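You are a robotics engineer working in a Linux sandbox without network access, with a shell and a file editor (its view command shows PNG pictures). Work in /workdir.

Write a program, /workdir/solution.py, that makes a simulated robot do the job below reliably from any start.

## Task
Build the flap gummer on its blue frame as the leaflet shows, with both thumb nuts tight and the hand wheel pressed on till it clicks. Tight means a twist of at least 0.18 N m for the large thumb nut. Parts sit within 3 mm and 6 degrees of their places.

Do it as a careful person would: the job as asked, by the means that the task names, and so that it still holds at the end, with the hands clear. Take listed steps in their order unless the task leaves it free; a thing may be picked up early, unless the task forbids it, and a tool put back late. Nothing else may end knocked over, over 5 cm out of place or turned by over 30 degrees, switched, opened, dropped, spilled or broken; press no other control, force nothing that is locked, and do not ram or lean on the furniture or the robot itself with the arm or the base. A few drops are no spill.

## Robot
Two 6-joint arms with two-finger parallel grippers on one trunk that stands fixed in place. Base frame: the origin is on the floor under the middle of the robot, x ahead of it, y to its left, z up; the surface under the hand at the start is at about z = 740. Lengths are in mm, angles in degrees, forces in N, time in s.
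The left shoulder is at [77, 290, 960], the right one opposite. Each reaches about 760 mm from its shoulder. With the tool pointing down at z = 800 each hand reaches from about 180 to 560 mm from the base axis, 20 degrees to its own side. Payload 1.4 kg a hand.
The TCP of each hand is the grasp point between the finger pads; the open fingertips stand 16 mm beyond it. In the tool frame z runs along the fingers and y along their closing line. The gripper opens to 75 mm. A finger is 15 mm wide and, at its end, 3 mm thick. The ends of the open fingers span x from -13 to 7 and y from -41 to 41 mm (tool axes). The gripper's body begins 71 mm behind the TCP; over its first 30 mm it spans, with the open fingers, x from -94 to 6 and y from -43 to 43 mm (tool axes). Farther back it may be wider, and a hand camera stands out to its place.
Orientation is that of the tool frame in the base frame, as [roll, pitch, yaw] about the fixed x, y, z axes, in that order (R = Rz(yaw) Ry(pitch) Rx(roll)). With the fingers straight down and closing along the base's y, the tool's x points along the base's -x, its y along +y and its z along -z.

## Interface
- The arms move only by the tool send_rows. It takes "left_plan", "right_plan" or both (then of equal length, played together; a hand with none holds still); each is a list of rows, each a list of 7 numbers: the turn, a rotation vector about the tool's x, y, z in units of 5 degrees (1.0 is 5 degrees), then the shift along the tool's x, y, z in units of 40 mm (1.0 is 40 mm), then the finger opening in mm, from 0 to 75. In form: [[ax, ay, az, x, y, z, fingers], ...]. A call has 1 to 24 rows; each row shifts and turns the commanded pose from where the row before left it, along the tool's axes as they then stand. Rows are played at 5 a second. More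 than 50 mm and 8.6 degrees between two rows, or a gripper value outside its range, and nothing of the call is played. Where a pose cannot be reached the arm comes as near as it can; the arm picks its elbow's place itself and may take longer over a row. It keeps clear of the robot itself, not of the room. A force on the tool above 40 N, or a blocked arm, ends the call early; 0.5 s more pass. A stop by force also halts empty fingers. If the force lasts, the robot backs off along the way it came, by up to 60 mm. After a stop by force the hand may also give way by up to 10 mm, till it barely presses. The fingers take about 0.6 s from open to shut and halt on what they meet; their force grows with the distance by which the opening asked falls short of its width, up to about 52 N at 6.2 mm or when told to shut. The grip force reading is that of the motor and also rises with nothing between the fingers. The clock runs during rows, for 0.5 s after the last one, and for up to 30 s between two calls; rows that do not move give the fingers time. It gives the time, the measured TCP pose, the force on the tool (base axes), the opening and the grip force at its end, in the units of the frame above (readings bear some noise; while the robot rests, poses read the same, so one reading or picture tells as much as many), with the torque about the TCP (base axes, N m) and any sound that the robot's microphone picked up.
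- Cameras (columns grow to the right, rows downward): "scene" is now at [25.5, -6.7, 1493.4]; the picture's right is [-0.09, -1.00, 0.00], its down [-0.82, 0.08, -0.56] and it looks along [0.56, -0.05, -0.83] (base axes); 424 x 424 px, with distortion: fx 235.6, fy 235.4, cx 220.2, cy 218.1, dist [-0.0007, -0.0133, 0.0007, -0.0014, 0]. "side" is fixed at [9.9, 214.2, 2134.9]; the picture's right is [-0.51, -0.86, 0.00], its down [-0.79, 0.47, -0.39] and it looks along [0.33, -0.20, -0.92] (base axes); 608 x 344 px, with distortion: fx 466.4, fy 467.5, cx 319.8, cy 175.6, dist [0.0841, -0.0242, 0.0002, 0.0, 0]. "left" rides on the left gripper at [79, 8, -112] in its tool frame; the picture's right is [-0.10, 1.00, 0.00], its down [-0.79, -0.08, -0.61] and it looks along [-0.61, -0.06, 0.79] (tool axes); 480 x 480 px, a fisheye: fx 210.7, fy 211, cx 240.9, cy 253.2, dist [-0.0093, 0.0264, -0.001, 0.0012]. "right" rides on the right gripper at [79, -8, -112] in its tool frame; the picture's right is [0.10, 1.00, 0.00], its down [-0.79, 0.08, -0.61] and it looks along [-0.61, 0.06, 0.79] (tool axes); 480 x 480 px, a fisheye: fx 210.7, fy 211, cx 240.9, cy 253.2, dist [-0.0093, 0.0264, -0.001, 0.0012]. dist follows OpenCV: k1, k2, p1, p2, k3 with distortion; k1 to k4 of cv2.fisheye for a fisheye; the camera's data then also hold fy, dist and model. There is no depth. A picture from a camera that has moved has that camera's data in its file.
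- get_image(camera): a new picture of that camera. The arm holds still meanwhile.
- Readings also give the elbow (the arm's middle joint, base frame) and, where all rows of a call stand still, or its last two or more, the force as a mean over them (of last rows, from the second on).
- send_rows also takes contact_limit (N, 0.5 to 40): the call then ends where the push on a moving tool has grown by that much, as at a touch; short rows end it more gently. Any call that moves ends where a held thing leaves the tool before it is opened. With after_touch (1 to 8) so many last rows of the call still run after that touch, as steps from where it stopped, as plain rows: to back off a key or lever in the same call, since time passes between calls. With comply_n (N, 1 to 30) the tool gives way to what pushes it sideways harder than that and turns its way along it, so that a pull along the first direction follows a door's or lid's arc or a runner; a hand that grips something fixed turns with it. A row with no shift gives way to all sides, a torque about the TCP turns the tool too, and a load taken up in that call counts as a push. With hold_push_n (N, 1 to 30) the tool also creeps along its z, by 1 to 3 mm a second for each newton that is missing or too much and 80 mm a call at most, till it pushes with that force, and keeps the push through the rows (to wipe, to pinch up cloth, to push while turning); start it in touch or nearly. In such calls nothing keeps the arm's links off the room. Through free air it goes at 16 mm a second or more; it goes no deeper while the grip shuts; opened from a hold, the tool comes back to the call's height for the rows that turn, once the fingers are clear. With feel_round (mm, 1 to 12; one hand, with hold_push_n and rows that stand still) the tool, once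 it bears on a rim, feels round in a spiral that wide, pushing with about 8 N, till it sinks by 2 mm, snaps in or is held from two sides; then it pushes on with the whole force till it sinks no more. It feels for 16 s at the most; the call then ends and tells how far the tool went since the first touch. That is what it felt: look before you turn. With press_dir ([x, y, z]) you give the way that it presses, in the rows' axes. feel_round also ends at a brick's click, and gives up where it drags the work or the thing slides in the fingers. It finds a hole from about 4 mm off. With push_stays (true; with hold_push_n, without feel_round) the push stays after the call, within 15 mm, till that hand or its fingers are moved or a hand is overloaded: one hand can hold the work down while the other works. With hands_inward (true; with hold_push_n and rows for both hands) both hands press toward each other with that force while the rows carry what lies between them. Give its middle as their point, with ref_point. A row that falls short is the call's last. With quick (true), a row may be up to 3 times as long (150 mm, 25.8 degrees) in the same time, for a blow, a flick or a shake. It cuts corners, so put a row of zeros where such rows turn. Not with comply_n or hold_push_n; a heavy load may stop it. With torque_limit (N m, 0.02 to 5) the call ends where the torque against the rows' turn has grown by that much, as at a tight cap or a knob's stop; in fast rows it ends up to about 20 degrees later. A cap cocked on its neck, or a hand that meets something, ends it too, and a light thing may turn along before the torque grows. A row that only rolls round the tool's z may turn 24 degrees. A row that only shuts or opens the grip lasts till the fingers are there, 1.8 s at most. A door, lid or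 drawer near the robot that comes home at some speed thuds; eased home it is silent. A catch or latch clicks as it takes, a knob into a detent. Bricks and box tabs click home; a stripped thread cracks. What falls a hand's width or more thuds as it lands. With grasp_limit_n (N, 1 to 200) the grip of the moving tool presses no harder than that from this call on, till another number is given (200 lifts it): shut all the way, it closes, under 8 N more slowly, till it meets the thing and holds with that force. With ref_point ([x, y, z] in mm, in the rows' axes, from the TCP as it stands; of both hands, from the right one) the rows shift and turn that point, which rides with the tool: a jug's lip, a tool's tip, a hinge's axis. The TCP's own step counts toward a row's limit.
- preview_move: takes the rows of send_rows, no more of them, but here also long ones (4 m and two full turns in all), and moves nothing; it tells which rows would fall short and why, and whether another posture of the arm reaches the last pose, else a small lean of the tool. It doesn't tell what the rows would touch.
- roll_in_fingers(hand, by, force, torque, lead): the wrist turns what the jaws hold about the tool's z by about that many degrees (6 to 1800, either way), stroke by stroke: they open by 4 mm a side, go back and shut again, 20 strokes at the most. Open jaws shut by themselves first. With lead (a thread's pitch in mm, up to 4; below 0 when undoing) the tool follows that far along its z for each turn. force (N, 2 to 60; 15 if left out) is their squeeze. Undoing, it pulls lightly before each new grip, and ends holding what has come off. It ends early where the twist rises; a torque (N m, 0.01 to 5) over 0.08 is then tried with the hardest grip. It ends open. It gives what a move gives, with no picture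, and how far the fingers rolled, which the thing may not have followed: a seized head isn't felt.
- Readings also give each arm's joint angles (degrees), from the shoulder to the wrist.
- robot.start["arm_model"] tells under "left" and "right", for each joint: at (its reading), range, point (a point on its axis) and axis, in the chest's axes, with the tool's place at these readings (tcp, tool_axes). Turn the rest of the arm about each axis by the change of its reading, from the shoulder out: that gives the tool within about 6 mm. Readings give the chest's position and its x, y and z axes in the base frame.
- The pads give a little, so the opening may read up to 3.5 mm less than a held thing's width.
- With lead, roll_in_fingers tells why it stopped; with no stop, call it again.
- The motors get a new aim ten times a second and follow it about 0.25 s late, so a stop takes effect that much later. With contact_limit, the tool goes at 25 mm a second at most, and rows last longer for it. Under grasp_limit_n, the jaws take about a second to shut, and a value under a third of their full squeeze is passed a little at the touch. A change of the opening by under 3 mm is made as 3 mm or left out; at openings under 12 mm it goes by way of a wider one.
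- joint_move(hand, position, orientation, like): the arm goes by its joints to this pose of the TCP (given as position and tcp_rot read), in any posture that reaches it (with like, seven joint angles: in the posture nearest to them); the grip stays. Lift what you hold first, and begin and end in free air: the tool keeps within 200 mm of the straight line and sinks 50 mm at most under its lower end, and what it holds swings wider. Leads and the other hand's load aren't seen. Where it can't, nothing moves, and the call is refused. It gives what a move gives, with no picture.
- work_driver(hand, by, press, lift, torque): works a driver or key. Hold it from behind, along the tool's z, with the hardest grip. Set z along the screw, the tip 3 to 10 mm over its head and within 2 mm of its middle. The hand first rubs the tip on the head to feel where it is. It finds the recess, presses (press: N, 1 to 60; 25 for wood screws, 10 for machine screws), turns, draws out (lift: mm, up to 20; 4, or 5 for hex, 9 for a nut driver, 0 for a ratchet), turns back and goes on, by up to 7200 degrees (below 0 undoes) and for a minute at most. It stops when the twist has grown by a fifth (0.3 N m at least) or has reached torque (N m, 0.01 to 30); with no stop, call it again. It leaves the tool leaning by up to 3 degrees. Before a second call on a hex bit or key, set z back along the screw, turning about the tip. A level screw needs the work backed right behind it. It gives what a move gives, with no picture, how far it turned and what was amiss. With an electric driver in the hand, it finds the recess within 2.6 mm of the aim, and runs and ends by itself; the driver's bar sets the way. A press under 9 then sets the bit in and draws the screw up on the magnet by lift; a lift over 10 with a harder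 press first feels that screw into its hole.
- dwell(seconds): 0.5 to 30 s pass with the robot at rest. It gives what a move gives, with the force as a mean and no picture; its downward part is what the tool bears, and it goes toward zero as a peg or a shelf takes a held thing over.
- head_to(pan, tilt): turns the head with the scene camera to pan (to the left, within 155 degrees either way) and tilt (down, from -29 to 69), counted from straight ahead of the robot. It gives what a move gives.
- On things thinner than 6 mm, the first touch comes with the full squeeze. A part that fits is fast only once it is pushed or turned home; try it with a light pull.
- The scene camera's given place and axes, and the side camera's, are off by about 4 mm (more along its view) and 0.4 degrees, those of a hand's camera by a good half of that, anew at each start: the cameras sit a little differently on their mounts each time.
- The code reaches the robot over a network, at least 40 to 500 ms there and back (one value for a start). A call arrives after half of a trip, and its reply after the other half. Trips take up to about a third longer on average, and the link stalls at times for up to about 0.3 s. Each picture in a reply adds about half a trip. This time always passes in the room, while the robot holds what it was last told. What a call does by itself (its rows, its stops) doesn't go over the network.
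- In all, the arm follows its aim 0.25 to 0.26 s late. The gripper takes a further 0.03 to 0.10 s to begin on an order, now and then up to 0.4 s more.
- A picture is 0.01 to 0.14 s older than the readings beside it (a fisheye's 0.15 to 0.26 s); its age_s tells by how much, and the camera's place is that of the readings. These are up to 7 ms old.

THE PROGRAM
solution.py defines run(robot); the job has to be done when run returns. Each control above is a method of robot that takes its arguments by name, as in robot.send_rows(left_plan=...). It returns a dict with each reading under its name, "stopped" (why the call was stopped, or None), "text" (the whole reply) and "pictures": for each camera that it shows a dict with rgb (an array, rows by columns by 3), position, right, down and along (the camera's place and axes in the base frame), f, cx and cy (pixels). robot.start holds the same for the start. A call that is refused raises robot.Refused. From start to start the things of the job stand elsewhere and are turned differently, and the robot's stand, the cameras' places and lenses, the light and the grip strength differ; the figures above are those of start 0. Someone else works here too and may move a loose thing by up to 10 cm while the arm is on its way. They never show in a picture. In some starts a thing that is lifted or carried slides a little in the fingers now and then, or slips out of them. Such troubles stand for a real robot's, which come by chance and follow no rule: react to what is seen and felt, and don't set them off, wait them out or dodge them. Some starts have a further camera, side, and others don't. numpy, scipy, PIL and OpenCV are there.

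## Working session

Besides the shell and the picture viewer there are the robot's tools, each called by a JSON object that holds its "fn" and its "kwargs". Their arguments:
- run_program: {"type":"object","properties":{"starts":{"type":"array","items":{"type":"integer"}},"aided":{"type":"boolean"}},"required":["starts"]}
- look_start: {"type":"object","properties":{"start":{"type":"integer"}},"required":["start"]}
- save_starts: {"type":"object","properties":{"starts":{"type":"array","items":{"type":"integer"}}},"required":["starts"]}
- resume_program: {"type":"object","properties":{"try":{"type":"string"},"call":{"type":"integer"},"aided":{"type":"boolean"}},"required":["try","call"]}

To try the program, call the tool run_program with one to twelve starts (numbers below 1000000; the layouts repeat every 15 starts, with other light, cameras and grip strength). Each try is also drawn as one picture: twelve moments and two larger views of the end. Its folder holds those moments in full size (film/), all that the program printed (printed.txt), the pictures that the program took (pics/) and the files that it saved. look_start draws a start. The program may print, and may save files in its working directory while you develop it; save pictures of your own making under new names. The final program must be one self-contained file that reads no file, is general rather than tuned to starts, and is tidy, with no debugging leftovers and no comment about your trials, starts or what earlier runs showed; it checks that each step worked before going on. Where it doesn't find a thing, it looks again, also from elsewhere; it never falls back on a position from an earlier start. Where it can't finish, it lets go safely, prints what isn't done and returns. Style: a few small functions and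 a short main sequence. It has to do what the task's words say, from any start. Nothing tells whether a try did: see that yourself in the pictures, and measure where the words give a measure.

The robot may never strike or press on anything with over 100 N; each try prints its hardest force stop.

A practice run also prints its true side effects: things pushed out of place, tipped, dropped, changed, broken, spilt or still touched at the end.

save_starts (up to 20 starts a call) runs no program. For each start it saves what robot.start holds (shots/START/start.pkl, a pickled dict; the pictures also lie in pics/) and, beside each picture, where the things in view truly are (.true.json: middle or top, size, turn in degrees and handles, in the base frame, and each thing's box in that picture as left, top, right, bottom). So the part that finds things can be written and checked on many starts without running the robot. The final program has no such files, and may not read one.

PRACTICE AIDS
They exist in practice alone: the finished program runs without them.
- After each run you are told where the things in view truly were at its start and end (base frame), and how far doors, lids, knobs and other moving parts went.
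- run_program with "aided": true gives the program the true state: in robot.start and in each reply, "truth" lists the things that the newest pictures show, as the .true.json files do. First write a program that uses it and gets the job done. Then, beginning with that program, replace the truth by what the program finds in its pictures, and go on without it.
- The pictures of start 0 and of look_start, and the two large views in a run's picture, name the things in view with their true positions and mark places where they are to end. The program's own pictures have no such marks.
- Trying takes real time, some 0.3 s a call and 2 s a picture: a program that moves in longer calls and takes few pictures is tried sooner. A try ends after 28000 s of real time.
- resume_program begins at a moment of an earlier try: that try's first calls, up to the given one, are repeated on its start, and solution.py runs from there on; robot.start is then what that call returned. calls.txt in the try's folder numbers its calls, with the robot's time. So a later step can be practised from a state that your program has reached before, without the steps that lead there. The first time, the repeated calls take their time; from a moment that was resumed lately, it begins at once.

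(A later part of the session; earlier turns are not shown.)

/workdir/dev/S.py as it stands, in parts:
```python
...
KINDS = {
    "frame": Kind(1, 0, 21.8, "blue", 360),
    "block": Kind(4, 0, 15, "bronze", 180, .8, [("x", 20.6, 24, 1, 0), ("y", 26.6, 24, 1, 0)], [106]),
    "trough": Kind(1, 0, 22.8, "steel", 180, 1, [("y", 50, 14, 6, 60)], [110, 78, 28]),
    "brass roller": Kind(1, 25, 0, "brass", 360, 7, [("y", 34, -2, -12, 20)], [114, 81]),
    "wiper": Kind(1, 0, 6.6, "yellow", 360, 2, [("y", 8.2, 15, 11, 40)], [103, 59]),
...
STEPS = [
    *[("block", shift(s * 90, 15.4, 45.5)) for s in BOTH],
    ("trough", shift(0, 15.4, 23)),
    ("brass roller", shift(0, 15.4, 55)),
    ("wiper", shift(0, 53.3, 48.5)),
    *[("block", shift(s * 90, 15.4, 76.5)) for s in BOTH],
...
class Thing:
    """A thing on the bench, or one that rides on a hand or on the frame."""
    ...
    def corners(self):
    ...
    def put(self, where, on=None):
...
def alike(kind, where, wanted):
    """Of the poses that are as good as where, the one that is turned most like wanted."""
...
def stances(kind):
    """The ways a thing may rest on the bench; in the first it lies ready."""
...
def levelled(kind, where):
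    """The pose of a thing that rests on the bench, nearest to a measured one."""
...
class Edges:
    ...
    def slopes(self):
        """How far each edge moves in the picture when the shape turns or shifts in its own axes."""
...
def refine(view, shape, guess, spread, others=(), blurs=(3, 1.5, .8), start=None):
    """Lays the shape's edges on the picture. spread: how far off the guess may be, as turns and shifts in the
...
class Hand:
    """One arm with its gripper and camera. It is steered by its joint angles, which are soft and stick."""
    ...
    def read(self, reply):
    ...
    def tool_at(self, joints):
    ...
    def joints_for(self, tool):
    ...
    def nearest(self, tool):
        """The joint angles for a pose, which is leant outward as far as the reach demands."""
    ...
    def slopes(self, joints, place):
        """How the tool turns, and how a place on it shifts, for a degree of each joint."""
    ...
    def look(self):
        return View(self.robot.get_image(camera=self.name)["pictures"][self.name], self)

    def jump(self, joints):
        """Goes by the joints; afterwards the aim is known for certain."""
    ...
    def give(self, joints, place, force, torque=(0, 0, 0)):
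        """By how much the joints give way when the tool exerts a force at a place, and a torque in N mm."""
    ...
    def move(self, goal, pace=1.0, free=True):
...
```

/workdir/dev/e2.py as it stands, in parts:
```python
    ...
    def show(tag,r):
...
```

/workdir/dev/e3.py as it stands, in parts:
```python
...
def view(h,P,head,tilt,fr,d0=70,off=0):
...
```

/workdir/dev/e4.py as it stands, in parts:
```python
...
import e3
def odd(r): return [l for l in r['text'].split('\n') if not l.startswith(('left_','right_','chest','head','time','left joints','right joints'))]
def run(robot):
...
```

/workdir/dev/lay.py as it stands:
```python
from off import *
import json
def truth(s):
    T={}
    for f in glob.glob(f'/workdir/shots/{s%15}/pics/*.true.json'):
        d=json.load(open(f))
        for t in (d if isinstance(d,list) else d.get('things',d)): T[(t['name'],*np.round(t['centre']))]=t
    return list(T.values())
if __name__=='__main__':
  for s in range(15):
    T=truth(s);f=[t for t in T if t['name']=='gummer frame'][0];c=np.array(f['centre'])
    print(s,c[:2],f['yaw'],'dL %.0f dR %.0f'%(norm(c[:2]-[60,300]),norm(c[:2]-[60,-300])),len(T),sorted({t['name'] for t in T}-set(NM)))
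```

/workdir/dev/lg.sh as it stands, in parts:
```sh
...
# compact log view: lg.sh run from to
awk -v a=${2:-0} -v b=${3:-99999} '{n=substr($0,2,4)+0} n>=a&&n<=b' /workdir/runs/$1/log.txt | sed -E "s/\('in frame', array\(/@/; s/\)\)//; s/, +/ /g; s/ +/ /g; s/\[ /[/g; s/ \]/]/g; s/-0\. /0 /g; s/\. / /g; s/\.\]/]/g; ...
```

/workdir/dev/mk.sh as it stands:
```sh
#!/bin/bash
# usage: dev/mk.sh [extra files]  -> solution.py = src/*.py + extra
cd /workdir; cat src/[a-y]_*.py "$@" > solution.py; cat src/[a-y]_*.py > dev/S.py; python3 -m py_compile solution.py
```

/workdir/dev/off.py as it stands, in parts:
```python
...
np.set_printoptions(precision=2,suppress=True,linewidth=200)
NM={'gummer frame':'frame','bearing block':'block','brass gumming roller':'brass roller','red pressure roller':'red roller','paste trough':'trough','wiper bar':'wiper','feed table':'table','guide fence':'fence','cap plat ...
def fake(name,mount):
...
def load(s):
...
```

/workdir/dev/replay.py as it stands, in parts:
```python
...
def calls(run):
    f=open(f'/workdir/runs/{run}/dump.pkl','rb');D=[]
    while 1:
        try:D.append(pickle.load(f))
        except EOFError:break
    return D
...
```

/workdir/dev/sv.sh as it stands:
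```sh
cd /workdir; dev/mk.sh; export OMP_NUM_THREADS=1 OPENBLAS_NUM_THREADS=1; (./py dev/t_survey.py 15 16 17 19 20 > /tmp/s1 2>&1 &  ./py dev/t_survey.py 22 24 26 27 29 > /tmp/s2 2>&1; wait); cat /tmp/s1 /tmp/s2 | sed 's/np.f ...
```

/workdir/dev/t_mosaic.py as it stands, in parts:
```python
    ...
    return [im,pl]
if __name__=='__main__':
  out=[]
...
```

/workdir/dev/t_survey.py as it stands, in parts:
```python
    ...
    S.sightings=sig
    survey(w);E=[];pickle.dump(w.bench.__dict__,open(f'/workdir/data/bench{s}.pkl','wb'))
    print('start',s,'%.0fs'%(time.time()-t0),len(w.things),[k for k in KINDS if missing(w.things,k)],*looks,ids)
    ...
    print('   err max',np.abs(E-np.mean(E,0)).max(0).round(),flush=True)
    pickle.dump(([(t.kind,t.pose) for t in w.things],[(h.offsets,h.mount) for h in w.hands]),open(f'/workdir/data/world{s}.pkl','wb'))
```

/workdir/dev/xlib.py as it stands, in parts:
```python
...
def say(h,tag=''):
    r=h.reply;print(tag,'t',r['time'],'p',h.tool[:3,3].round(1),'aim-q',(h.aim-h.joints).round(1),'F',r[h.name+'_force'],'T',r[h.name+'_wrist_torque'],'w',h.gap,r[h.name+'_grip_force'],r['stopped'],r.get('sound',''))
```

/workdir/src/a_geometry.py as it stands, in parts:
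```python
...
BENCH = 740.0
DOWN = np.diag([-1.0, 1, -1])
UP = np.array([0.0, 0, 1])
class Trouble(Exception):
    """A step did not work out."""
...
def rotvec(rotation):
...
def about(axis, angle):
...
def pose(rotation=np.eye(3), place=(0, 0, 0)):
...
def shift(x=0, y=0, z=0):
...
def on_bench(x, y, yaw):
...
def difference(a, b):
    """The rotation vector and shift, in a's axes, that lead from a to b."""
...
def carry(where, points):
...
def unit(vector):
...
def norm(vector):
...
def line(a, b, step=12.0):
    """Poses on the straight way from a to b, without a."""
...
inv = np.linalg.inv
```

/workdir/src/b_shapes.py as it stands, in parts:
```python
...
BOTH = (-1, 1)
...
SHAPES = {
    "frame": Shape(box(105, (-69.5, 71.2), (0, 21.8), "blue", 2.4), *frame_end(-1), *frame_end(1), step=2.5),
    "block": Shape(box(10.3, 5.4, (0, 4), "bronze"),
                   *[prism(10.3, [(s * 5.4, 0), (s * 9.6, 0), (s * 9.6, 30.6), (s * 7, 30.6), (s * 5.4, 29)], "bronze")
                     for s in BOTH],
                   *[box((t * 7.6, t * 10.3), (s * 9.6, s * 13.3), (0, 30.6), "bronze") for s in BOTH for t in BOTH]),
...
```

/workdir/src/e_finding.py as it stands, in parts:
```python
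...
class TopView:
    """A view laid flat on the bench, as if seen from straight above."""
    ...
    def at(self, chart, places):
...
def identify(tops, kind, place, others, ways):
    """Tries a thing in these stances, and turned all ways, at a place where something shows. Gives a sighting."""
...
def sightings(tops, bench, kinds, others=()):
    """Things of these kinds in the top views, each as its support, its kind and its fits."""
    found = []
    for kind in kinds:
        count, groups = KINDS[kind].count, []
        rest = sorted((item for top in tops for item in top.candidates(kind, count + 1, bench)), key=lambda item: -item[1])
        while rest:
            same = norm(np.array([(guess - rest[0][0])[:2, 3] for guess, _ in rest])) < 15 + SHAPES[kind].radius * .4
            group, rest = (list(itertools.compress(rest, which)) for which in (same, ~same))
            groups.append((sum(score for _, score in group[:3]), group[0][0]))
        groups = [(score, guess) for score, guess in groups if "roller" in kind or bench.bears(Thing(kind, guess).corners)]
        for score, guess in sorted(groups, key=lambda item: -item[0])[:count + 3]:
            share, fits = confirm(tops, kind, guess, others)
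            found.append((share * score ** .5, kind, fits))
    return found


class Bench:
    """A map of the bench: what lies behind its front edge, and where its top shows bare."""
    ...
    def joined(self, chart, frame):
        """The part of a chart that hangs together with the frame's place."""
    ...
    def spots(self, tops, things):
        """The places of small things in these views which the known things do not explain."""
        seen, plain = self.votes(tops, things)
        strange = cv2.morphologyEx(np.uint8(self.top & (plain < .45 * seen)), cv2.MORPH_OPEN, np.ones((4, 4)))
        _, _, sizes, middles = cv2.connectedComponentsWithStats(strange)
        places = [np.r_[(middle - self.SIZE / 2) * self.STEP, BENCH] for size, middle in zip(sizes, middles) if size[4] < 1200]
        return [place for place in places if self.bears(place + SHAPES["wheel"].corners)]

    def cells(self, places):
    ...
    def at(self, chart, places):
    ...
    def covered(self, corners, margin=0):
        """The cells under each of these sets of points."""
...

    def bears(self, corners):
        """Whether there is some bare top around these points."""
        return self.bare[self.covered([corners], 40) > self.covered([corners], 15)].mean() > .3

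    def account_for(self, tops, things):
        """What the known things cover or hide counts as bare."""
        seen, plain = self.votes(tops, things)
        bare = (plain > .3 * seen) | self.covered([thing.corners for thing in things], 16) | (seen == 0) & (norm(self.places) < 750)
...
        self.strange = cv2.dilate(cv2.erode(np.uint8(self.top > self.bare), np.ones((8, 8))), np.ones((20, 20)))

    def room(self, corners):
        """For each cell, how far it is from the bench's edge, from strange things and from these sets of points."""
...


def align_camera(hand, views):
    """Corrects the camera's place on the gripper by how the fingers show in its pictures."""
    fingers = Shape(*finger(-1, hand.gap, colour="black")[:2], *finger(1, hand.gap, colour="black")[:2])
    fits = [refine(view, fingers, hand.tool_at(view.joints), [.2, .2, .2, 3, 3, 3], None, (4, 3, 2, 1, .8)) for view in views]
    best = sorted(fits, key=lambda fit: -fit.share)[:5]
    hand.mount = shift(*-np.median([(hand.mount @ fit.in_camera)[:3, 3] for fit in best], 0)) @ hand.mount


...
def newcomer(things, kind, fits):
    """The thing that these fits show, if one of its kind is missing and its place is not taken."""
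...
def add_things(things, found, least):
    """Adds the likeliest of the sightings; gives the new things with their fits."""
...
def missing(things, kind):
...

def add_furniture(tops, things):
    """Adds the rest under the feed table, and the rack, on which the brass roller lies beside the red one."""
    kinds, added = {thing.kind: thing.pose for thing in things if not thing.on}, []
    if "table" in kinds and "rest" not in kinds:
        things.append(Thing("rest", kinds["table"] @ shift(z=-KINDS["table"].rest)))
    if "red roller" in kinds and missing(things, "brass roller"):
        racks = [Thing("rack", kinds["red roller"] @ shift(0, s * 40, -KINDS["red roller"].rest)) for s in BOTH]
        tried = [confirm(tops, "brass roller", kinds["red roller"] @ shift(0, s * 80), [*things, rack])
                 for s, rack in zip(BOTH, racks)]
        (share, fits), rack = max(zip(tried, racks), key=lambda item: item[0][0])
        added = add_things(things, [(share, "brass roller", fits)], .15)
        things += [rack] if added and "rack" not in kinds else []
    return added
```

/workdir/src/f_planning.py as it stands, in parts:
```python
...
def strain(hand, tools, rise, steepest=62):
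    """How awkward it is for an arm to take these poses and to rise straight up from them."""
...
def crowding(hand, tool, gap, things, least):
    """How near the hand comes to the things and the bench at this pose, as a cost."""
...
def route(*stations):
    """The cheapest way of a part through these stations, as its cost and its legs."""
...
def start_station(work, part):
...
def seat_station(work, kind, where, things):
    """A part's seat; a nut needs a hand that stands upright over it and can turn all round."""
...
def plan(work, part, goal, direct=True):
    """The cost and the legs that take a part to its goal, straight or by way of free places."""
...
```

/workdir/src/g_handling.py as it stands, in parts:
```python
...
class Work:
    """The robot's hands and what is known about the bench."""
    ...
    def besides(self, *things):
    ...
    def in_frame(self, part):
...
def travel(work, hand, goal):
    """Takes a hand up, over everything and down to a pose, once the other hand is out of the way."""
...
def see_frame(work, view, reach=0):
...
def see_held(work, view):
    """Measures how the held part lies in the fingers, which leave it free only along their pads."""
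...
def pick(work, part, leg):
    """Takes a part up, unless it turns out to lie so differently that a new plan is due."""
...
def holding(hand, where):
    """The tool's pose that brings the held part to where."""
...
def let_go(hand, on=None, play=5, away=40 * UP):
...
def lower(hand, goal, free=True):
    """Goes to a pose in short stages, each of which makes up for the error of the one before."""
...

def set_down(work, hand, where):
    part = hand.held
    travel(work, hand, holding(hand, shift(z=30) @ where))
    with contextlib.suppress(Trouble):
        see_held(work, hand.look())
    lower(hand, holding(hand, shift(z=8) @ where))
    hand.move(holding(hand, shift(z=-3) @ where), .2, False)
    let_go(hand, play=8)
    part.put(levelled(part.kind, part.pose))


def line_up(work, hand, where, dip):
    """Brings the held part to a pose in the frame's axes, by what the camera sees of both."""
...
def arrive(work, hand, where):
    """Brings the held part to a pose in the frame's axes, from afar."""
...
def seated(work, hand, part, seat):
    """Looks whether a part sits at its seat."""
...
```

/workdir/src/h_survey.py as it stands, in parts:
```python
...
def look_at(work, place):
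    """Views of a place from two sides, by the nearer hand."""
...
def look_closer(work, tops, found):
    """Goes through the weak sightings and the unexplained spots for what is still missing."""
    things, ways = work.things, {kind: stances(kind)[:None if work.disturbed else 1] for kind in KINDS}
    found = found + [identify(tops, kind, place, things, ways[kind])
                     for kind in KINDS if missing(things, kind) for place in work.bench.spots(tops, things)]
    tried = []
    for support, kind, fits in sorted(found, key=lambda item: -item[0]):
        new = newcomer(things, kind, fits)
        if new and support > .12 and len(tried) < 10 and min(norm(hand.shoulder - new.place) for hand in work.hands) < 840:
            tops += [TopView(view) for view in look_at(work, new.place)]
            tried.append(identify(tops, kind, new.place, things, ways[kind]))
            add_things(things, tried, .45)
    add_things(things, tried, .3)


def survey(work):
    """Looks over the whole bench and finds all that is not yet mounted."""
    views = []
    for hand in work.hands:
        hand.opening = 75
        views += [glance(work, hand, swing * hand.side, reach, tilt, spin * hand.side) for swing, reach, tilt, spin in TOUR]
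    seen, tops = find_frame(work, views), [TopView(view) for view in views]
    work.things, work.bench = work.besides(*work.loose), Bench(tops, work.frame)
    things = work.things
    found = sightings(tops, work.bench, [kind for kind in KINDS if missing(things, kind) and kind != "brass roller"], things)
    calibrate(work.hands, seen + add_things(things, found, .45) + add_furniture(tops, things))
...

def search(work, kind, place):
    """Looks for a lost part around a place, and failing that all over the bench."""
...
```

```bash
cd /workdir; python3 - <<'E'
p='src/h_survey.py';s=open(p).read()
s=s.replace('''    tried = []
    for support, kind, fits in sorted(found, key=lambda item: -item[0]):
        new = newcomer(things, kind, fits)
        if new and support > .12 and len(tried) < 10 and min(norm(hand.shoulder - new.place) for hand in work.hands) < 840:
            tops += [TopView(view) for view in look_at(work, new.place)]
            tried.append(identify(tops, kind, new.place, things, ways[kind]))
            add_things(things, tried, .45)
''','''    tried, visited = [], [np.zeros(3)]
    for support, kind, fits in sorted(found, key=lambda item: -item[0]):
        new = newcomer(things, kind, fits)
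        if new and support > .15 and len(visited) < 8 and min(norm(hand.shoulder - new.place) for hand in work.hands) < 840:
            if norm(visited - new.place).min() > 60:
                visited.append(new.place)
                tops += [TopView(view) for view in look_at(work, new.place)]
            tried.append(identify(tops, kind, new.place, things, ways[kind]))
            add_things(things, tried, .42)
''')
open(p,'w').write(s)
E
cat > src/i_frame.py <<'E'


# ---------------------------------------------------------------- bringing the frame within reach

OUTLINE = np.mgrid[-105:106:15, -70:71:14, 0:1].reshape(3, -1).T
# The room that the hand wheel needs, and the friction of the frame on the bench: its force and its lever.
APRON = np.mgrid[105:171:13, -25:56:16, 0:1].reshape(3, -1).T
DRAG, LEVER = 20.0, 100.0


def way_to(start, site):
    """The frame's poses on its way to a site; it turns only when it has left its neighbours behind."""
    via = shift(*.35 * (site - start)[:3, 3]) @ start
    return np.array([start, *line(start, via, 16), *line(via, site, 16)])


def swept(path, margin):
    """The frame's corners along a path, and with a margin at its end."""
    return [*carry(path, OUTLINE), carry(path[-1], OUTLINE + margin * np.sign(OUTLINE)), carry(path[-1], APRON)]


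def in_the_way(work, path):
    chart = work.bench.covered(swept(path, 14), 12)
    return [part for part in work.loose if part.kind not in ("brass roller", "red roller", "table")
            and work.bench.at(chart, part.corners).any()]


def choose_site(work):
    """The way to the place on the bench at which the frame is best put together."""
    bench, start, seats = work.bench, levelled("frame", work.frame.pose), dict(STEPS)
    x, y, yaw = np.mgrid[-300:61:12, -320:321:20, -105:106:15].reshape(3, -1)
    sites = pose(about("z", yaw) @ start[:3, :3], start[:3, 3] + np.c_[x, y, 0 * x])
    studs = carry(sites, [seat[:3, 3] for kind, seat in STEPS if kind == "nut"])
    reach = np.min([norm((studs - hand.shoulder)[..., :2]) for hand in work.hands], 0).max(1)
    room = bench.room([thing.corners for thing in work.things if thing.kind in ("rack", "rest", "table")])
    costs = (np.hypot(x, y) / 25 + np.abs(yaw) / 12 + 5 * ((x != 0) | (y != 0) | (yaw != 0))
             + np.maximum(reach - UPRIGHT_REACH + 12, 0) / 1.5 + np.maximum(40 - bench.at(room, carry(sites, OUTLINE)).min(1), 0) / 4)
    costs[bench.at(room, carry(sites, OUTLINE)).min(1) < 10] = np.inf
    least, likely, best = min(8, bench.at(room, carry(start, OUTLINE)).min()), np.argsort(costs)[:1500], (np.inf, start[None])
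    costs[likely] += np.hstack([2 * seat_station(work, "wheel", sites[some] @ seats["wheel"], []).best().min(1)
                                for some in np.array_split(likely, 15)])
    for i in likely[np.argsort(costs[likely])]:
        path = way_to(start, sites[i])
        if costs[i] < best[0] and bench.at(room, carry(path, OUTLINE)).min() >= least:
            cost = costs[i] + 2.5 * len(in_the_way(work, path))
            if cost < best[0]:
                best = min(best, (cost + hindrance(work, sites[i]), path), key=lambda item: item[0])
    return best[1]


def hindrance(work, site):
    """What the rollers, which cannot be set down on the way, and the hand wheel cost beyond the least with the frame here."""
    seats, frame = dict(STEPS), [Thing("frame", site)]
    wheel = seat_station(work, "wheel", site @ shift(20) @ seats["wheel"], frame)
    routes = [route(wheel, wheel), *[route(start_station(work, part), seat_station(work, part.kind, site @ seats[part.kind], frame))
                                     for part in work.loose if "roller" in part.kind]]
    return sum(np.clip(cost - 15, 0, 200) for cost, _ in routes)


def best_handle(work, path):
    """The hand and the hold across two posts that take the frame farthest along a path, and how many poses far."""
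    choices, others = [], work.besides(work.frame)
    for hand, end, flip, lean, tilt in itertools.product(work.hands, BOTH, (0, 180), (0, -8, 8, -16, 16), range(-30, 46, 15)):
        handle = pose(about("z", flip) @ about("x", lean) @ about("y", -tilt) @ DOWN, (90 * end, 15.4, 92)) @ PAD
        costs = strain(hand, path @ handle, 30)
        count = np.argmin([*np.isfinite(costs), False])
        if count > 1:
            choices.append((2 * (len(path) - count) + costs[:count].max() + (lean / 6) ** 2, count, hand, handle))
    for _, count, hand, handle in sorted(choices, key=lambda choice: choice[0]):
        if all(np.isfinite(crowding(hand, where @ handle, 75, others, 5)) for where in path[:count:2]):
            return hand, handle, count
    raise Trouble("the frame is out of reach")


def take_frame(work, hand, handle):
    hand.opening = 75
    travel(work, hand, shift(z=85) @ work.frame.pose @ handle)
    see_frame(work, hand.look(), 20)
    hand.move(shift(z=45) @ work.frame.pose @ handle, .5)
    see_frame(work, hand.look())
    goal = work.frame.pose @ handle
    lower(hand, goal)
    hand.settle(goal, goal[:3, 3], np.array([2, 2, 2, 2, 2, 3]), tries=3)
    hand.grip(0)
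    if not 54 < hand.gap < 68:
        raise Trouble("the fingers did not get the frame")


def drag(work, hand, path):
    """Slides the gripped frame along a path, leading the soft joints by what the friction takes."""
    frame, learned = work.frame, np.zeros(6)
    hold = inv(path[0]) @ hand.pose
    for before, after in zip(path, path[1:]):
        joints, step = hand.nearest(after @ hold), np.r_[(after - before)[:3, 3], LEVER * np.radians(difference(before, after)[2])]
        pull = DRAG * unit(step)
        hand.lead = learned + hand.give(joints, after[:3, 3] + 50 * UP, pull[:3], LEVER * pull[3] * UP)
        hand.glide([joints], .3, False)
        learned = np.clip(learned + .4 * (joints - hand.joints), -6, 6)
        frame.put(levelled("frame", hand.pose @ inv(hold)))
        if abs(hand.gap - 61) > 9:
            raise Trouble("the frame slid in the fingers")


def release(hand, away=50 * UP):
    """Stops pushing, opens the fingers and takes them away."""
    hand.lead, hand.held = np.zeros(6), None
    hand.grip(hand.opening)
    hand.grip(min(75, hand.gap + 16))
    hand.move(shift(*away) @ hand.pose, .5, False)


def bring_frame(work):
    """Clears a way and slides the frame to where both hands can work on it."""
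    for _ in range(6):
        path = choose_site(work)
        if norm(difference(path[0], path[-1])) < 1:
            break
        work.reserved = swept(path, 25)
        for part in sorted(in_the_way(work, path), key=lambda part: norm(part.place)):
            deliver(work, part.kind, path[-1] @ dict(STEPS)[part.kind], part)
        hand, handle, count = best_handle(work, path)
        with contextlib.suppress(Trouble):
            take_frame(work, hand, handle)
            drag(work, hand, path[:count] @ inv(path[0]) @ levelled("frame", work.frame.pose))
        release(hand, 70 * UP)
        see_frame(work, hand.look(), 20)
    work.reserved = swept(work.frame.pose[None], 25)
E
cat > src/j_fasten.py <<'E'


# ---------------------------------------------------------------- thumb nuts and hand wheel

def screw_on(work, hand, seat):
    raise Trouble("no nuts yet")


def press_on(work, hand, seat):
    """Slides the held hand wheel on to the roller's shaft and presses till it clicks."""
    wheel, frame = hand.held, work.frame
    arrive(work, hand, shift(32, 0, 12) @ seat)
    for y, z in ((0, 0), (0, 0), (0, 1.3), (0, -1.3), (1.3, 0), (-1.3, 0)):
        hand.lead = np.zeros(6)
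        lower(hand, holding(hand, frame.pose @ shift(19) @ seat))
        line_up(work, hand, shift(18, y, z) @ seat, False)
        for force in (0, 4, 8, 12, 16, 20, 25, 30):
            out = work.in_frame(wheel)[0] - seat[0, 3]
            if force > 4 and out > 11:
                break
            goal = holding(hand, frame.pose @ shift(max(out - 9, -3)) @ seat)
            hand.lead = hand.give(hand.joints, wheel.place, -force * frame.pose[:3, 0])
            hand.move(goal, .1, False)
            if "click" in hand.reply["text"]:
                hand.lead = np.zeros(6)
                hand.grip(0)
                return let_go(hand, frame, 8, frame.pose[:3, :3] @ [30, 0, 30])
    raise Trouble("the hand wheel does not click")
E
cat > src/k_main.py <<'E'


# ---------------------------------------------------------------- the job

def recover(work, part, leg):
    """After a mishap: puts a part that is still held back where it came from, or else looks for it."""
    hand, place = leg.hand, part.place
    hand.lead = np.zeros(6)
    if hand.held and abs(hand.gap - leg.grasp.width) < 5:
        with contextlib.suppress(Trouble):
            hand.move(shift(z=max(0, BENCH + 150 - part.corners[:, 2].min())) @ hand.pose, .5, False)
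            return set_down(work, hand, leg.source)
    release(hand)
    work.things.remove(part)
    search(work, part.kind, place)


def deliver(work, kind, seat, aside=None):
    """Takes a part of a kind to a seat. A part that is named is only set aside, to where that is easy later."""
    for _ in range(12):
        parts = [part for part in work.loose if part.kind == kind and aside in (None, part)]
        if not parts:
            if aside:
                return
            survey(work)
            continue
        where = seat if aside else work.frame.pose @ seat
        plans = [plan(work, part, seat_station(work, kind, where, [] if aside else work.besides(part)), not aside) for part in parts]
        (_, legs), part = min(zip(plans, parts), key=lambda item: item[0][0])
        if not legs:
            raise Trouble(f"the {kind} is out of reach")
        leg = legs[0]
        try:
            if not pick(work, part, leg):
                continue
            if len(legs) > 1:
                set_down(work, leg.hand, leg.target)
                if aside:
                    return
                continue
            fitted = seat @ inv(where) @ leg.target
            {"nut": screw_on, "wheel": press_on}.get(kind, mount)(work, leg.hand, fitted)
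            if not seated(work, leg.hand, part, fitted):
                raise Trouble(f"the {kind} does not sit at its place")
            return
        except Trouble as trouble:
            print(f"{trouble}; trying again")
            recover(work, part, leg)
    raise Trouble(f"the {kind} could not be fitted")
E
cat > dev/xrun.py <<'E'


# ======== development wrapper: logging, checkpoints, resume
import pickle,os,time,glob,sys,traceback
np.set_printoptions(precision=1,suppress=True,linewidth=200)
START=int(os.getcwd().split('start')[-1].split('_')[0])
class Proxy:
    def __init__(s,robot): s.r,s.start,s.Refused,s.n,s.t=robot,robot.start,robot.Refused,0,robot.start['time']
    def __getattr__(s,name):
        def call(**k):
            try: r=getattr(s.r,name)(**k)
            except s.Refused as e: log('   REFUSED',name,e);s.n+=1;raise
            s.n+=1;s.t=r.get('time',s.t)
            extra=[l for l in r['text'].split('\n') if not l.startswith(('time','left_','right_','chest','head','right joints','left joints','left camera','right camera')) and name!='get_image']
            if extra: log('   !',name,' | '.join(extra)[:400])
            if r.get('truth') and name=='get_image': s.truth=r['truth']
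            dump(('call',s.n,name,{a:b for a,b in k.items()},{a:b for a,b in r.items() if a not in('pictures','truth','text')}))
            return r
        return call
LOG=open('log.txt','w');DUMP=open('dump.pkl','wb');PX=None
def log(*a): _print(f'[{PX.n:4d} {PX.t:6.1f}]',*a,file=LOG,flush=True)
_print=print
def print(*a): log('PRINT',*a)
def dump(x): pickle.dump(x,DUMP);DUMP.flush()
def logged(name,show=lambda r,*a,**k:''):
    f=globals()[name]
    def g(*a,**k):
        t0=time.process_time()
        try: r=f(*a,**k)
        except Trouble as e: log(name,'TROUBLE',e);raise
        t0=time.process_time()-t0
        log(name,show(r,*a,**k),f'cpu{t0:.0f}' if t0>5 else '');return r
    globals()[name]=g
NM={'gummer frame':'frame','bearing block':'block','brass gumming roller':'brass roller','red pressure roller':'red roller','paste trough':'trough','wiper bar':'wiper','feed table':'table','guide fence':'fence','cap plate':'cap','rubber buffer':'buffer','large thumb nut':'nut','hand wheel':'wheel'}
def true_rel(kind,where):
    T=getattr(PX,'truth',None)
    if not isinstance(T,list): return ''
    F=[t for t in T if NM.get(t['name'])=='frame'];c=[t for t in T if NM.get(t['name'])==kind and norm(t['centre']-where[:3,3])<50]
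    if not F or not c: return ''
    t=min(c,key=lambda t:norm(t['centre']-where[:3,3]));p=carry(inv(on_bench(*F[0]['centre'][:2],F[0]['yaw'])@shift(0,-.85)),t['centre'])[0]
    return f"TRUE {p[:2]} foot {t['foot_top_z'][0]-740:.0f} tilt {t['tilt']}"
_track=track
def track(work,view,thing,spread,reach=0,guess=None):
    before=thing.pose;f=_track(work,view,thing,spread,reach,guess);h=view.hand
    rel=inv(work.frame.pose)@f.pose
    log('   fit',thing.kind,'%.2f'%f.share,'moved',difference(before,f.pose),('in frame',np.r_[rotvec(alike(thing.kind,rel,np.eye(4))),rel[:3,3]]) if thing.on else 'z %.1f'%(f.pose[2,3]-740),true_rel(thing.kind,f.pose) if thing.on else '')
    dump(('fit',PX.n,h.name,view.joints,h.gap,h.offsets,h.mount,thing.kind,before,f.pose,f.share,np.array(spread),[(t.kind,t.pose) for t in work.besides(thing)]));return f
_look=Hand.look
def look(h):
    v=_look(h);dump(('look',PX.n,h.name,v.joints,h.gap,h.offsets,h.mount));return v
Hand.look=look
_settle=Hand.settle
def settle(h,goal,place,spread,dip=False,tries=6):
    n=PX.n;_settle(h,goal,place,spread,dip,tries);here=carry(h.pose@inv(goal),place)[0];e=np.r_[rotvec(goal@inv(h.pose)),place-here]
    if dip: J=h.slopes(h.joints,here)[1];e=e-J*e[5]/J[5]
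    log('   settle',PX.n-n,'calls, left',e)
Hand.settle=settle
_dip=Hand.dip
def dip(h,place,depth):
    z=h.pose[2,3];_dip(h,place,depth);log('   dip %.1f went %.1f'%(depth,z-h.pose[2,3]),'F',h.reply[h.name+'_force'])
Hand.dip=dip
_grip=Hand.grip
def grip(h,o): _grip(h,o);log('   grip %.0f'%o,'->',h.gap,h.reply[h.name+'_grip_force'],'z %.1f'%(h.pose[2,3]-740),'F',h.reply[h.name+'_force'])
Hand.grip=grip
_glide=Hand.glide
def glide(h,path,*a):
    _glide(h,path,*a)
    if h.lead.any(): log('   push lead',h.lead,'short',path[-1]-h.joints,'off',difference(h.tool_at(path[-1]),h.pose),'gap',h.gap,'F',h.reply[h.name+'_force'],h.reply[h.name+'_wrist_torque'])
Hand.glide=glide
def yawof(p): return np.r_[p[:2,3],np.degrees(np.arctan2(p[1,0],p[0,0]))].round()
def showleg(l): return f"{l.hand.name[0]} w{l.grasp.width} t{np.degrees(np.arccos(-l.grasp.tool[2,2])):.0f} c{l.grasp.cost:.0f} {l.source[:2,3].round()}>{l.target[:2,3].round()} q{l.hand.joints_for(l.target@l.grasp.tool).round()}"
logged('plan',lambda r,w,p,*a:f'{p.kind} {r[0]:.1f} '+' || '.join(map(showleg,r[1])))
logged('lower',lambda r,h,g,*a:f'off {difference(g,h.pose)}')
logged('choose_site',lambda r,w:f'{yawof(r[0])} > {yawof(r[-1])} {len(r)} way {[p.kind for p in in_the_way(w,r)]}')
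logged('best_handle',lambda r,w,p:f'{r[0].name} {r[1][:3,3]} z{r[1][:3,2]} {r[2]} of {len(p)}')
logged('identify',lambda r,t,k,p,*a:f'{k} {p[:2].round()} {r[0]:.2f}')
def things_(r,w,*a):
    dump(('world',PX.n,[(t.kind,t.pose,t.on is w.frame) for t in w.things],w.bench.__dict__,[(h.offsets,h.mount) for h in w.hands]))
    return f'{len(w.things)} missing {[k for k in KINDS if missing(w.things,k)]} offsets {w.hands[0].offsets} {w.hands[1].offsets}'
logged('survey',things_);logged('search',things_)
for n_ in('set_down','mount','enter','drag','take_frame','recover','press_on','screw_on'): logged(n_)
for n_ in('seated','pick'): logged(n_,lambda r,*a:r)
def checkpoint(work,tag):
    r=[h.robot for h in work.hands]
    state=dict(hands=[{k:v for k,v in h.__dict__.items() if k not in('held','reply','robot')} for h in work.hands],tag=tag,n=PX.n,bench=work.bench and work.bench.__dict__,
               things=[(t.kind,t.local,None if t.on is None else 'frame' if t.on is work.frame else t.on.name) for t in work.things],
               more={k:v for k,v in work.__dict__.items() if k not in('hands','things','frame','bench')})
    import gzip;pickle.dump(state,gzip.open(f'/workdir/data/ck/{START}_{PX.t:.1f}.pkl','wb',1));log('CHECKPOINT',tag)
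def restore(robot):
    import gzip;st=pickle.load(gzip.open(max((f for f in glob.glob(f'/workdir/data/ck/{START}_*.pkl') if -.1<PX.t-float(f.split('_')[-1][:-4])<.9),key=os.path.getmtime),'rb'))
    w=Work.__new__(Work);w.hands=[];w.things=[];w.__dict__.update(st['more']);PX.n=st['n'];w.bench=Bench.__new__(Bench);w.bench.__dict__=st['bench']
    for d in st['hands']:
        h=Hand.__new__(Hand);h.__dict__.update(d);h.robot=robot;h.held=None;h.reply=robot.start;w.hands.append(h)
    for k,local,on in st['things']:
        t=Thing(k,local);w.things.append(t);w.frame=w.things[0]
        if on: t.on=w.frame if on=='frame' else w.hands[on=='right']
        if on and on!='frame': t.on.held=t
    return w,st['tag']
def begin(robot):
    global PX
    PX=Proxy(robot)
    if PX.t>0: return restore(PX)
    return Work(PX),None
def stages(robot,steps,limit=1e9):
    """steps: list of 'survey','frame' or indices of STEPS"""
    work,tag=begin(robot);todo=steps[steps.index(tag):] if tag is not None else steps
    try:
        for step in todo:
            if PX.t>limit: break
            if step!='survey': checkpoint(work,step)
            if step=='survey': survey(work)
            elif step=='frame': bring_frame(work)
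            elif callable(globals().get(step)): globals()[step](work)
            else: deliver(work,*STEPS[step])
        else: checkpoint(work,'end');log('ALL DONE')
    except Exception as e: log('END',traceback.format_exc()[-600:] if not isinstance(e,Trouble) else e);_print('END',repr(e)[:200])
    return work
E
cat > dev/t_site.py <<'E'
from off import *
import sys
np.set_printoptions(precision=0)
def yawof(p): return np.r_[p[:2,3],np.degrees(np.arctan2(p[1,0],p[0,0]))].round()
def showleg(l): return f"{l.hand.name[0]} w{l.grasp.width} t{np.degrees(np.arccos(-l.grasp.tool[2,2])):.0f} c{l.grasp.cost:.0f} {l.source[:2,3]}>{l.target[:2,3]}"
def mkwork(s):
    things,cal=pickle.load(open(f'/workdir/data/world{s}.pkl','rb'))
    w=Work.__new__(Work);w.things=[Thing(k,p) for k,p in things];w.hands=[];w.frame=w.things[0];w.reserved=[];w.bench=B=Bench.__new__(Bench);B.__dict__=pickle.load(open(f'/workdir/data/bench{s}.pkl','rb'))
    for n,(o,m) in zip(('left','right'),cal):
        h=fake(n,m);h.offsets=o;h.shoulder=np.array([60,300*h.side,960]);h.held=None;w.hands.append(h)
    return w
def draw(w,path):
    im=np.dstack([np.uint8(w.bench.bare)*150+np.uint8(w.bench.top)*60]*3).copy()
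    def poly(c,col): cv2.polylines(im,[cv2.convexHull(w.bench.cells(c))],True,col,1)
    for t in w.things: poly(t.corners,(0,0,255))
    poly(carry(path[-1],OUTLINE),(255,0,0));poly(carry(path[-1],APRON),(255,0,0))
    return im.transpose(1,0,2)[::-1,::-1][40:215,70:430]
if __name__=='__main__':
  for s in map(int,sys.argv[1:]):
    w=mkwork(s);t0=time.time();path=choose_site(w);way=in_the_way(w,path)
    print(s,'%.0fs'%(time.time()-t0),yawof(path[0]),yawof(path[-1]),[p.kind for p in way],'studs',np.min([norm((carry(path[-1],[[90,35,0],[-90,35,0]])-h.shoulder)[:,:2]) for h in w.hands],0),end=' ')
    cv2.imwrite(f'/tmp/site{s}.png',draw(w,path)[...,::-1])
    if norm(difference(path[0],path[-1]))>1:
        h,hd,c=best_handle(w,path);print(h.name,hd[:3,3],(hd[:3,2]*57).round(),c,len(path),end='')
    print();w.reserved=swept(path,25)
    for p in way:
        t0=time.time();cost,legs=plan(w,p,seat_station(w,p.kind,path[-1]@dict(STEPS)[p.kind],[]),False)
        if not legs or cost>30: print('   aside',p.kind,'%.0f'%cost,*map(showleg,legs))
        if legs: p.put(legs[0].target)
    w.frame.put(path[-1]);w.reserved=swept(path[-1:],25);o=[];t0=time.time()
    for kind,seat in STEPS:
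        part,(cost,legs)=min(((t,plan(w,t,seat_station(w,kind,w.frame.pose@seat,w.besides(t)))) for t in w.loose if t.kind==kind),key=lambda x:x[1][0])
        o.append(f'{kind[:3]}{cost:.0f}'+'*'*(len(legs)-1))
        if not legs: print('   NO',kind,yawof(part.pose))
        part.put(w.frame.pose@seat,w.frame)
    print('  ',*o,'%.0fs'%(time.time()-t0),flush=True)
E
rm data/ck/*; dev/mk.sh; export OMP_NUM_THREADS=1 OPENBLAS_NUM_THREADS=1; time (timeout 500 ./py dev/t_site.py 15 16 17 19 20 > /tmp/a 2>&1 & timeout 500 ./py dev/t_site.py 22 24 26 27 29 > /tmp/b 2>&1; wait); cat /tmp/a /tmp/b | sed 's/\. / /g; s/  */ /g'
```

```text
15 3s [575 45 -84.] [455 45 -99.] ['fence', 'block', 'block'] studs [485 475.] left [-93 15 101.] [ 28 -0 -49.] 9 9
 NO nut [ 393 -329 4.]
 NO nut [ 526 -252 -1.]
 blo15 blo9 tro10 bra21 wip14 blo16 blo22 red14 cap17 cap12 buf13 buf15 nutinf nutinf whe11 tab33* fen14 fen11 4s
16 1s [584 -48 85.] [ 440 -168 85.] ['fence', 'wheel', 'block', 'block', 'block', 'cap'] studs [417 341.] right [-93 15 101.] [ 28 -0 -49.] 14 14
 blo9 blo9 tro12 bra15 wip19* blo9 blo10 red13 cap10 cap11 buf12 buf12 nut17* nut20* whe11 tab19 fen11 fen11 2s
17 2s [ 520 -233 159.] [ 472 -213 99.] ['buffer'] studs [402 390.] right [-84 15 99.] [-28 0 -49.] 18 18
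 blo9 blo9 tro9 bra13 wip9 blo9 blo10 red13 cap10 cap21 buf11 buf12 nut9 nut9 whe12 tab18 fen11 fen13 2s
19 1s [ 524 -141 -72.] [ 404 -181 -72.] ['block', 'block', 'block'] studs [408 410.] left [-98 15 97.] [ 40 0 -40.] 10 10
 NO trough [754 123 55.]
 blo9 blo9 troinf bra15 wip12 blo9 blo10 red12 cap10 cap11 buf11 buf12 nut9 nut9 whe11 tab17 fen12 fen16 2s
20 2s [ 563 -64 -176.] [455 -4 94.] ['block', 'block'] studs [415 419.] left [98 15 97.] [-40 0 -40.] 27 27
 blo9 blo9 tro10 bra12 wip9 blo11 blo22 red12 cap10 cap12 buf11 buf11 nut9 nut22* whe22* tab40* fen12 fen18 5s
22 1s [ 601 -214 -9.] [ 457 -154 96.] ['nut', 'block'] studs [421 376.] right [-94 15 100.] [ 15 0 -55.] 32 32
 blo9 blo9 tro12 bra18 wip16 blo9 blo24* red14 cap10 cap12 buf11 buf12 nut9 nut9 whe13 tab23 fen11 fen21 4s
24 1s [419 392 -46.] [371 432 -61.] [] studs [392 374.] left [ 86 15 100.] [ 15 0 -55.] 7 7
 NO table [788 291 131.]
 blo9 blo11 tro10 bra11 wip14 blo11 blo11 red9 cap10 cap11 buf11 buf11 nut10 nut19* whe11 tabinf fen12 fen17 2s
26 2s [ 533 -112 2.] [ 473 -152 107.] ['buffer', 'nut', 'buffer'] studs [419 409.] right [-92 15 101.] [ 0 0 -57.] 30 30
 blo9 blo10 tro12 bra17 wip11 blo20* blo24* red13 cap10 cap20 buf11 buf11 nut9 nut9 whe12 tab26 fen11 fen12 4s
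27 1s [594 -10 109.] [462 -10 94.] ['block', 'block', 'block', 'block'] studs [424 422.] left [96 15 99.] [-28 0 -49.] 10 10
 NO fence [ 794 -205 70.]
 blo12 blo9 tro10 bra12 wip9 blo12 blo9 red12 cap10 cap11 buf12 buf12 nut10 nut20* whe12 tab35 fen12 feninf 4s
29 1s [ 479 -143 -84.] [ 395 -143 -69.] ['fence', 'block', 'trough'] studs [410 420.] right [ 88 15 101.] [ 0 0 -57.] 7 7
 blo9 blo10 tro9 bra17 wip9 blo11 blo14 red11 cap10 cap12 buf12 buf13 nut9 nut19* whe11 tab17 fen11 fen12 2s
real	0m31.412s
user	0m57.203s
sys	0m1.255s
```

```bash
cd /workdir; python3 - <<'E'
import cv2,numpy as np
I=[cv2.imread(f'/tmp/site{s}.png') for s in (15,16,17,19,20,22,24,26,27)]
cv2.imwrite('v/a.png',np.vstack([np.hstack(I[i:i+3]) for i in (0,3,6)]))
E
```

```text
(no output)
```

View /workdir/v/a.png

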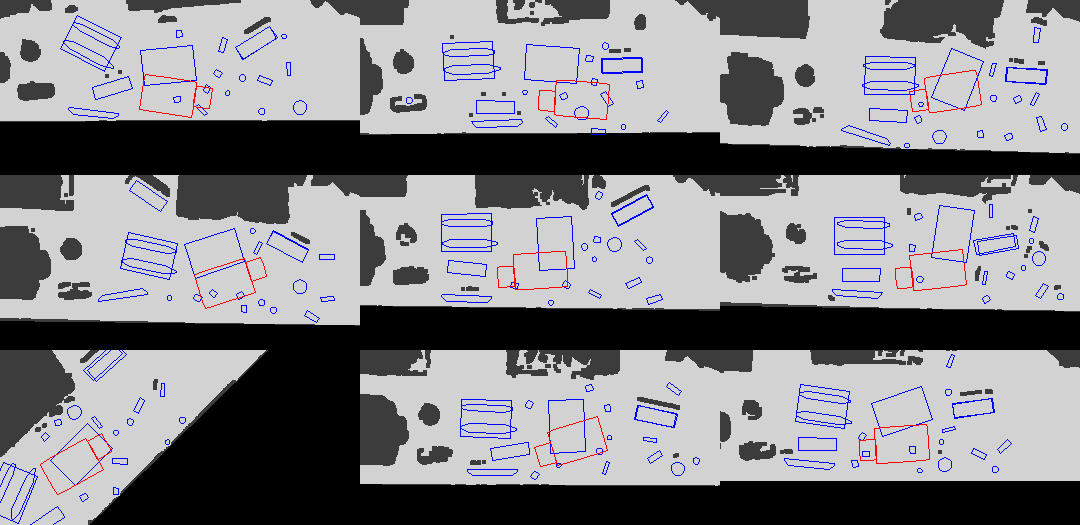

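```bash
cd /workdir; python3 - <<'E'
p='src/e_finding.py';s=open(p).read()
a=s.index('    def bears(');b=s.index('    def account_for(')
s=s[:a]+'''    def around(self, corners, near=16, far=28):
        """How much of the top is bare around these points."""
        return self.bare[self.covered([corners], far) > self.covered([corners], near)].mean()

'''+s[b:]
s=s.replace('self.bears(place + SHAPES["wheel"].corners)','self.around(place[None], 44, 68) > .3').replace('bench.bears(Thing(kind, guess).corners)]','bench.around(Thing(kind, guess).corners, far=40) > .3]')
s=s.replace('''    def room(self, corners):
        """For each cell, how far it is from the bench's edge, from strange things and from these sets of points."""
        return cv2.distanceTransform(np.uint8(self.bare > self.covered(corners)), cv2.DIST_L2, 5) * self.STEP''','''    def room(self, corners, edge=True):
        """For each cell, how far it is from strange things, from these sets of points and from the bench's edge."""
        free = self.bare if edge else self.bare | cv2.dilate(np.uint8(~self.top), np.ones((7, 7)))
        return cv2.distanceTransform(np.uint8(free > self.covered(corners)), cv2.DIST_L2, 5) * self.STEP''')
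s=s.replace("self.covered([thing.corners for thing in things], 16) |","self.covered([thing.corners for thing in things], 16) |")
s=s.replace('''        bare = (plain > .3 * seen) | self.covered([thing.corners for thing in things], 16) | (seen == 0) & (norm(self.places) < 750)
        self.bare = self.top & self.joined(cv2.morphologyEx(bare, cv2.MORPH_CLOSE, np.ones((3, 3))), things[0])''','''        bare = (plain > .3 * seen) | self.covered([thing.corners for thing in things], 16) | (seen == 0) & (norm(self.places) < 750)
        self.bare = self.top & self.joined(cv2.morphologyEx(bare, cv2.MORPH_CLOSE, np.ones((4, 4))), things[0])''')
open(p,'w').write(s)
p='src/h_survey.py';s=open(p).read()
s=s.replace('''    things, ways = work.things, {kind: stances(kind)[:None if work.disturbed else 1] for kind in KINDS}
    found = found + [identify(tops, kind, place, things, ways[kind])
                     for kind in KINDS if missing(things, kind) for place in work.bench.spots(tops, things)]
''','''    bench, ways = work.bench, {kind: stances(kind)[:None if work.disturbed else 1] for kind in KINDS}
    work.things = things = work.besides(*[part for part in work.loose if part.shape.radius < 45 and bench.around(part.corners) < .7])
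    found = found + [identify(tops, kind, place, things, ways[kind])
                     for kind in KINDS if missing(things, kind) for place in bench.spots(tops, things)]
''').replace('''            tried.append(identify(tops, kind, new.place, things, ways[kind]))
''','''            share, _, fits = identify(tops, kind, new.place, things, ways[kind])
            tried.append((share * min(1, bench.around(new.corners) + .3) ** 2, kind, fits))
''').replace('''    add_furniture(tops, things)
    work.bench.account_for(tops, things)

''','''    add_furniture(tops, work.things)
    work.bench.account_for(tops, work.things)

''')
open(p,'w').write(s)
p='src/i_frame.py';s=open(p).read()
s=s.replace("-105:106:15].reshape(3, -1)\n    sites","-180:181:15].reshape(3, -1)\n    sites")
s=s.replace('''    room = bench.room([thing.corners for thing in work.things if thing.kind in ("rack", "rest", "table")])
''','''    fixed = [thing.corners for thing in work.things if thing.kind in ("rack", "rest", "table")]
    room, margins = bench.room(fixed, False), bench.at(bench.room(fixed), carry(sites, OUTLINE[::2])).min(1)
''').replace('''np.maximum(40 - bench.at(room, carry(sites, OUTLINE)).min(1), 0) / 4)
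    costs[bench.at(room, carry(sites, OUTLINE)).min(1) < 10] = np.inf
''','''np.where(margins > 3, np.maximum(30 - margins, 0) / 5, np.inf))
''').replace("np.argsort(costs)[:1500]","np.argsort(costs)[:3000]").replace("array_split(likely, 15)","array_split(likely, 30)")
s=s.replace("OUTLINE = np.mgrid[-105:106:15, -70:71:14, 0:1].reshape(3, -1).T","OUTLINE = np.array([(x, y, 0) for x in range(-105, 106, 15) for y in range(-70, 71, 14) if abs(x) == 105 or abs(y) == 70])").replace("OUTLINE[::2]","OUTLINE")
open(p,'w').write(s)
p='dev/t_survey.py';s=open(p).read()
s=s.replace("    for t in w.things:\n","    print('   around',[(t.kind,round(w.bench.around(t.corners),2)) for t in w.loose if w.bench.around(t.corners)<.85],[t.place[:2].round() for t in w.loose if t.kind=='nut'])\n    for t in w.things:\n")
open(p,'w').write(s)
E
cat > dev/x5.py <<'E'
def nut_try(work, hand, seat):
    part=hand.held;R=hand.robot
    arrive(work, hand, shift(z=168 - seat[2,3]) @ seat)
    mouth=shift(z=138-seat[2,3])@seat
    lower(hand, holding(hand, work.frame.pose @ shift(z=7) @ mouth));line_up(work,hand,mouth,True)
    hand.dip(part.place, work.in_frame(part)[2] - 138 + 12);log('NUT at',work.in_frame(part),'tcp',(inv(work.frame.pose)@hand.pose)[:3,3],'q',hand.joints)
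    v=hand.look();see_held(work,v);see_frame(work,v)
    hand.held=None;part.put(part.pose,work.frame)
    for i in range(9):
        hand.read(R.roll_in_fingers(hand=hand.name,by=360 if i<2 else 900,force=15,torque=.25,lead=1.0));hand.opening=hand.gap
        log('ROLL tcp',(inv(work.frame.pose)@hand.pose)[:3,3],'q',hand.joints,'gap',hand.gap,hand.reply[hand.name+'_wrist_torque'])
        v=hand.look()
        try:
            see_frame(work,v)
        except Trouble: pass
        fs=[refine(v,part.shape,work.frame.pose@shift(z=z-seat[2,3])@seat,[1,1,.01,1,1,2],work.besides(part)) for z in (126,130,134,138)]
        f=max(fs,key=lambda f:f.share);log('NUT seen %.2f'%f.share,(inv(work.frame.pose)@f.pose)[:3,3])
        if 'twist' in hand.reply['text'] and i>1 and 'no ' not in hand.reply['text']: break
    hand.jump(hand.joints);release(hand)
screw_on=nut_try
def run(robot):
    if START in (39,54): stages(robot,['survey','frame',8,10,12] if START==39 else ['survey','frame',0,1,3,14,15,16],800)
    else: stages(robot,['survey','frame',*range(12)],620)
E
dev/mk.sh; export OMP_NUM_THREADS=1 OPENBLAS_NUM_THREADS=1; (./py dev/t_survey.py 15 19 > /tmp/a 2>&1; ./py dev/t_site.py 15 19 >> /tmp/a 2>&1) & (./py dev/t_survey.py 16 29 > /tmp/b 2>&1;  ./py dev/t_site.py 16 29 >> /tmp/b 2>&1); wait; cat /tmp/a /tmp/b | sed 's/\. / /g; s/  */ /g; s/np.float64//g'; dev/mk.sh dev/xrun.py dev/x5.py
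```

```text
start 15 64s 21 [] [ 482 -110.] [703 0.] [669 596.] [783 65.] ['bloc14', 'bloc20', 'bloc19', 'bloc17', 'bloc66', 'bloc0', 'bloc19', 'bloc15', 'bloc15', 'bloc11', 'bloc23', 'bloc0', 'bloc8', 'bloc0', 'bloc7', 'bloc14', 'bloc26', 'bloc28', 'bloc0', 'bloc28', 'bloc12', 'bloc66', 'bloc39', 'bloc27', 'bloc27', 'bloc27', 'bloc18']
 around [('wiper', (0.68))] [array([ 393., -329.]), array([ 526., -252.])]
 err max [4 2.]
start 19 56s 21 [] [747 127.] ['trou20', 'trou19', 'trou27', 'trou0', 'trou22', 'trou14', 'trou42', 'trou0', 'trou19', 'trou9', 'trou20', 'trou17', 'trou0', 'trou20', 'trou27', 'trou24', 'trou46']
 around [('cap', (0.76)), ('trough', (0.69))] [array([ 297., -376.]), array([ 328., -329.])]
 err max [9 8.]
15 3s [575 45 -84.] [479 185 66.] ['trough'] studs [424 395.] left [-94 14 100.] [ 15 8 -55.] 43 43
 blo11 blo12 tro13 bra14 wip9 blo17 blo24 red14 cap15 cap21* buf13 buf24* nut18* nut18* whe20* tab40* fen13 fen20* 7s
19 3s [ 524 -141 -72.] [ 404 -181 -72.] ['block', 'block', 'block'] studs [408 410.] left [-98 15 97.] [ 40 0 -40.] 10 10
 NO trough [754 123 55.]
 blo9 blo9 troinf bra15 wip12 blo9 blo10 red12 cap10 cap11 buf11 buf12 nut9 nut9 whe11 tab17 fen12 fen16 2s
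start 16 48s 21 [] [ 309 -236.] [ 742 -413.] ['cap0', 'cap29', 'cap72', 'cap31', 'cap55', 'cap20', 'cap34', 'cap30', 'cap16', 'cap34', 'cap35', 'cap19', 'cap0', 'cap31', 'cap16', 'cap0', 'cap26', 'cap27', 'cap25', 'cap19', 'cap0', 'cap0', 'cap33', 'nut13', 'nut59', 'nut13', 'nut20', 'nut15', 'nut18', 'nut20', 'nut16', 'nut9', 'nut11', 'nut8', 'nut9', 'nut0', 'nut13', 'nut11', 'nut8', 'nut32', 'nut37', 'nut16', 'nut16', 'nut0', 'nut0', 'nut17', 'cap72', 'nut59']
 around [('buffer', (0.74)), ('wiper', (0.83)), ('cap', (0.52))] [array([ 654., -264.]), array([ 741., -413.])]
 err max [9 4.]
start 29 39s 21 [] []
 around [] [array([ 417., -473.]), array([ 494., -673.])]
 err max [8 5.]
16 3s [584 -48 85.] [464 12 85.] ['buffer', 'fence', 'trough', 'block'] studs [424 426.] right [-98 15 97.] [ 40 0 -40.] 10 10
 blo9 blo9 tro10 bra12 wip14 blo9 blo14 red11 cap10 cap11 buf12 buf11 nut20* nut27* whe11 tab23 fen12 fen11 3s
29 3s [ 479 -143 -84.] [ 383 -163 -84.] ['fence', 'block', 'cap'] studs [372 417.] right [ 88 15 101.] [ 0 0 -57.] 8 8
 blo9 blo10 tro10 bra16 wip9 blo11 blo14 red12 cap10 cap12 buf12 buf13 nut9 nut19* whe11 tab17 fen11 fen12 2s
```

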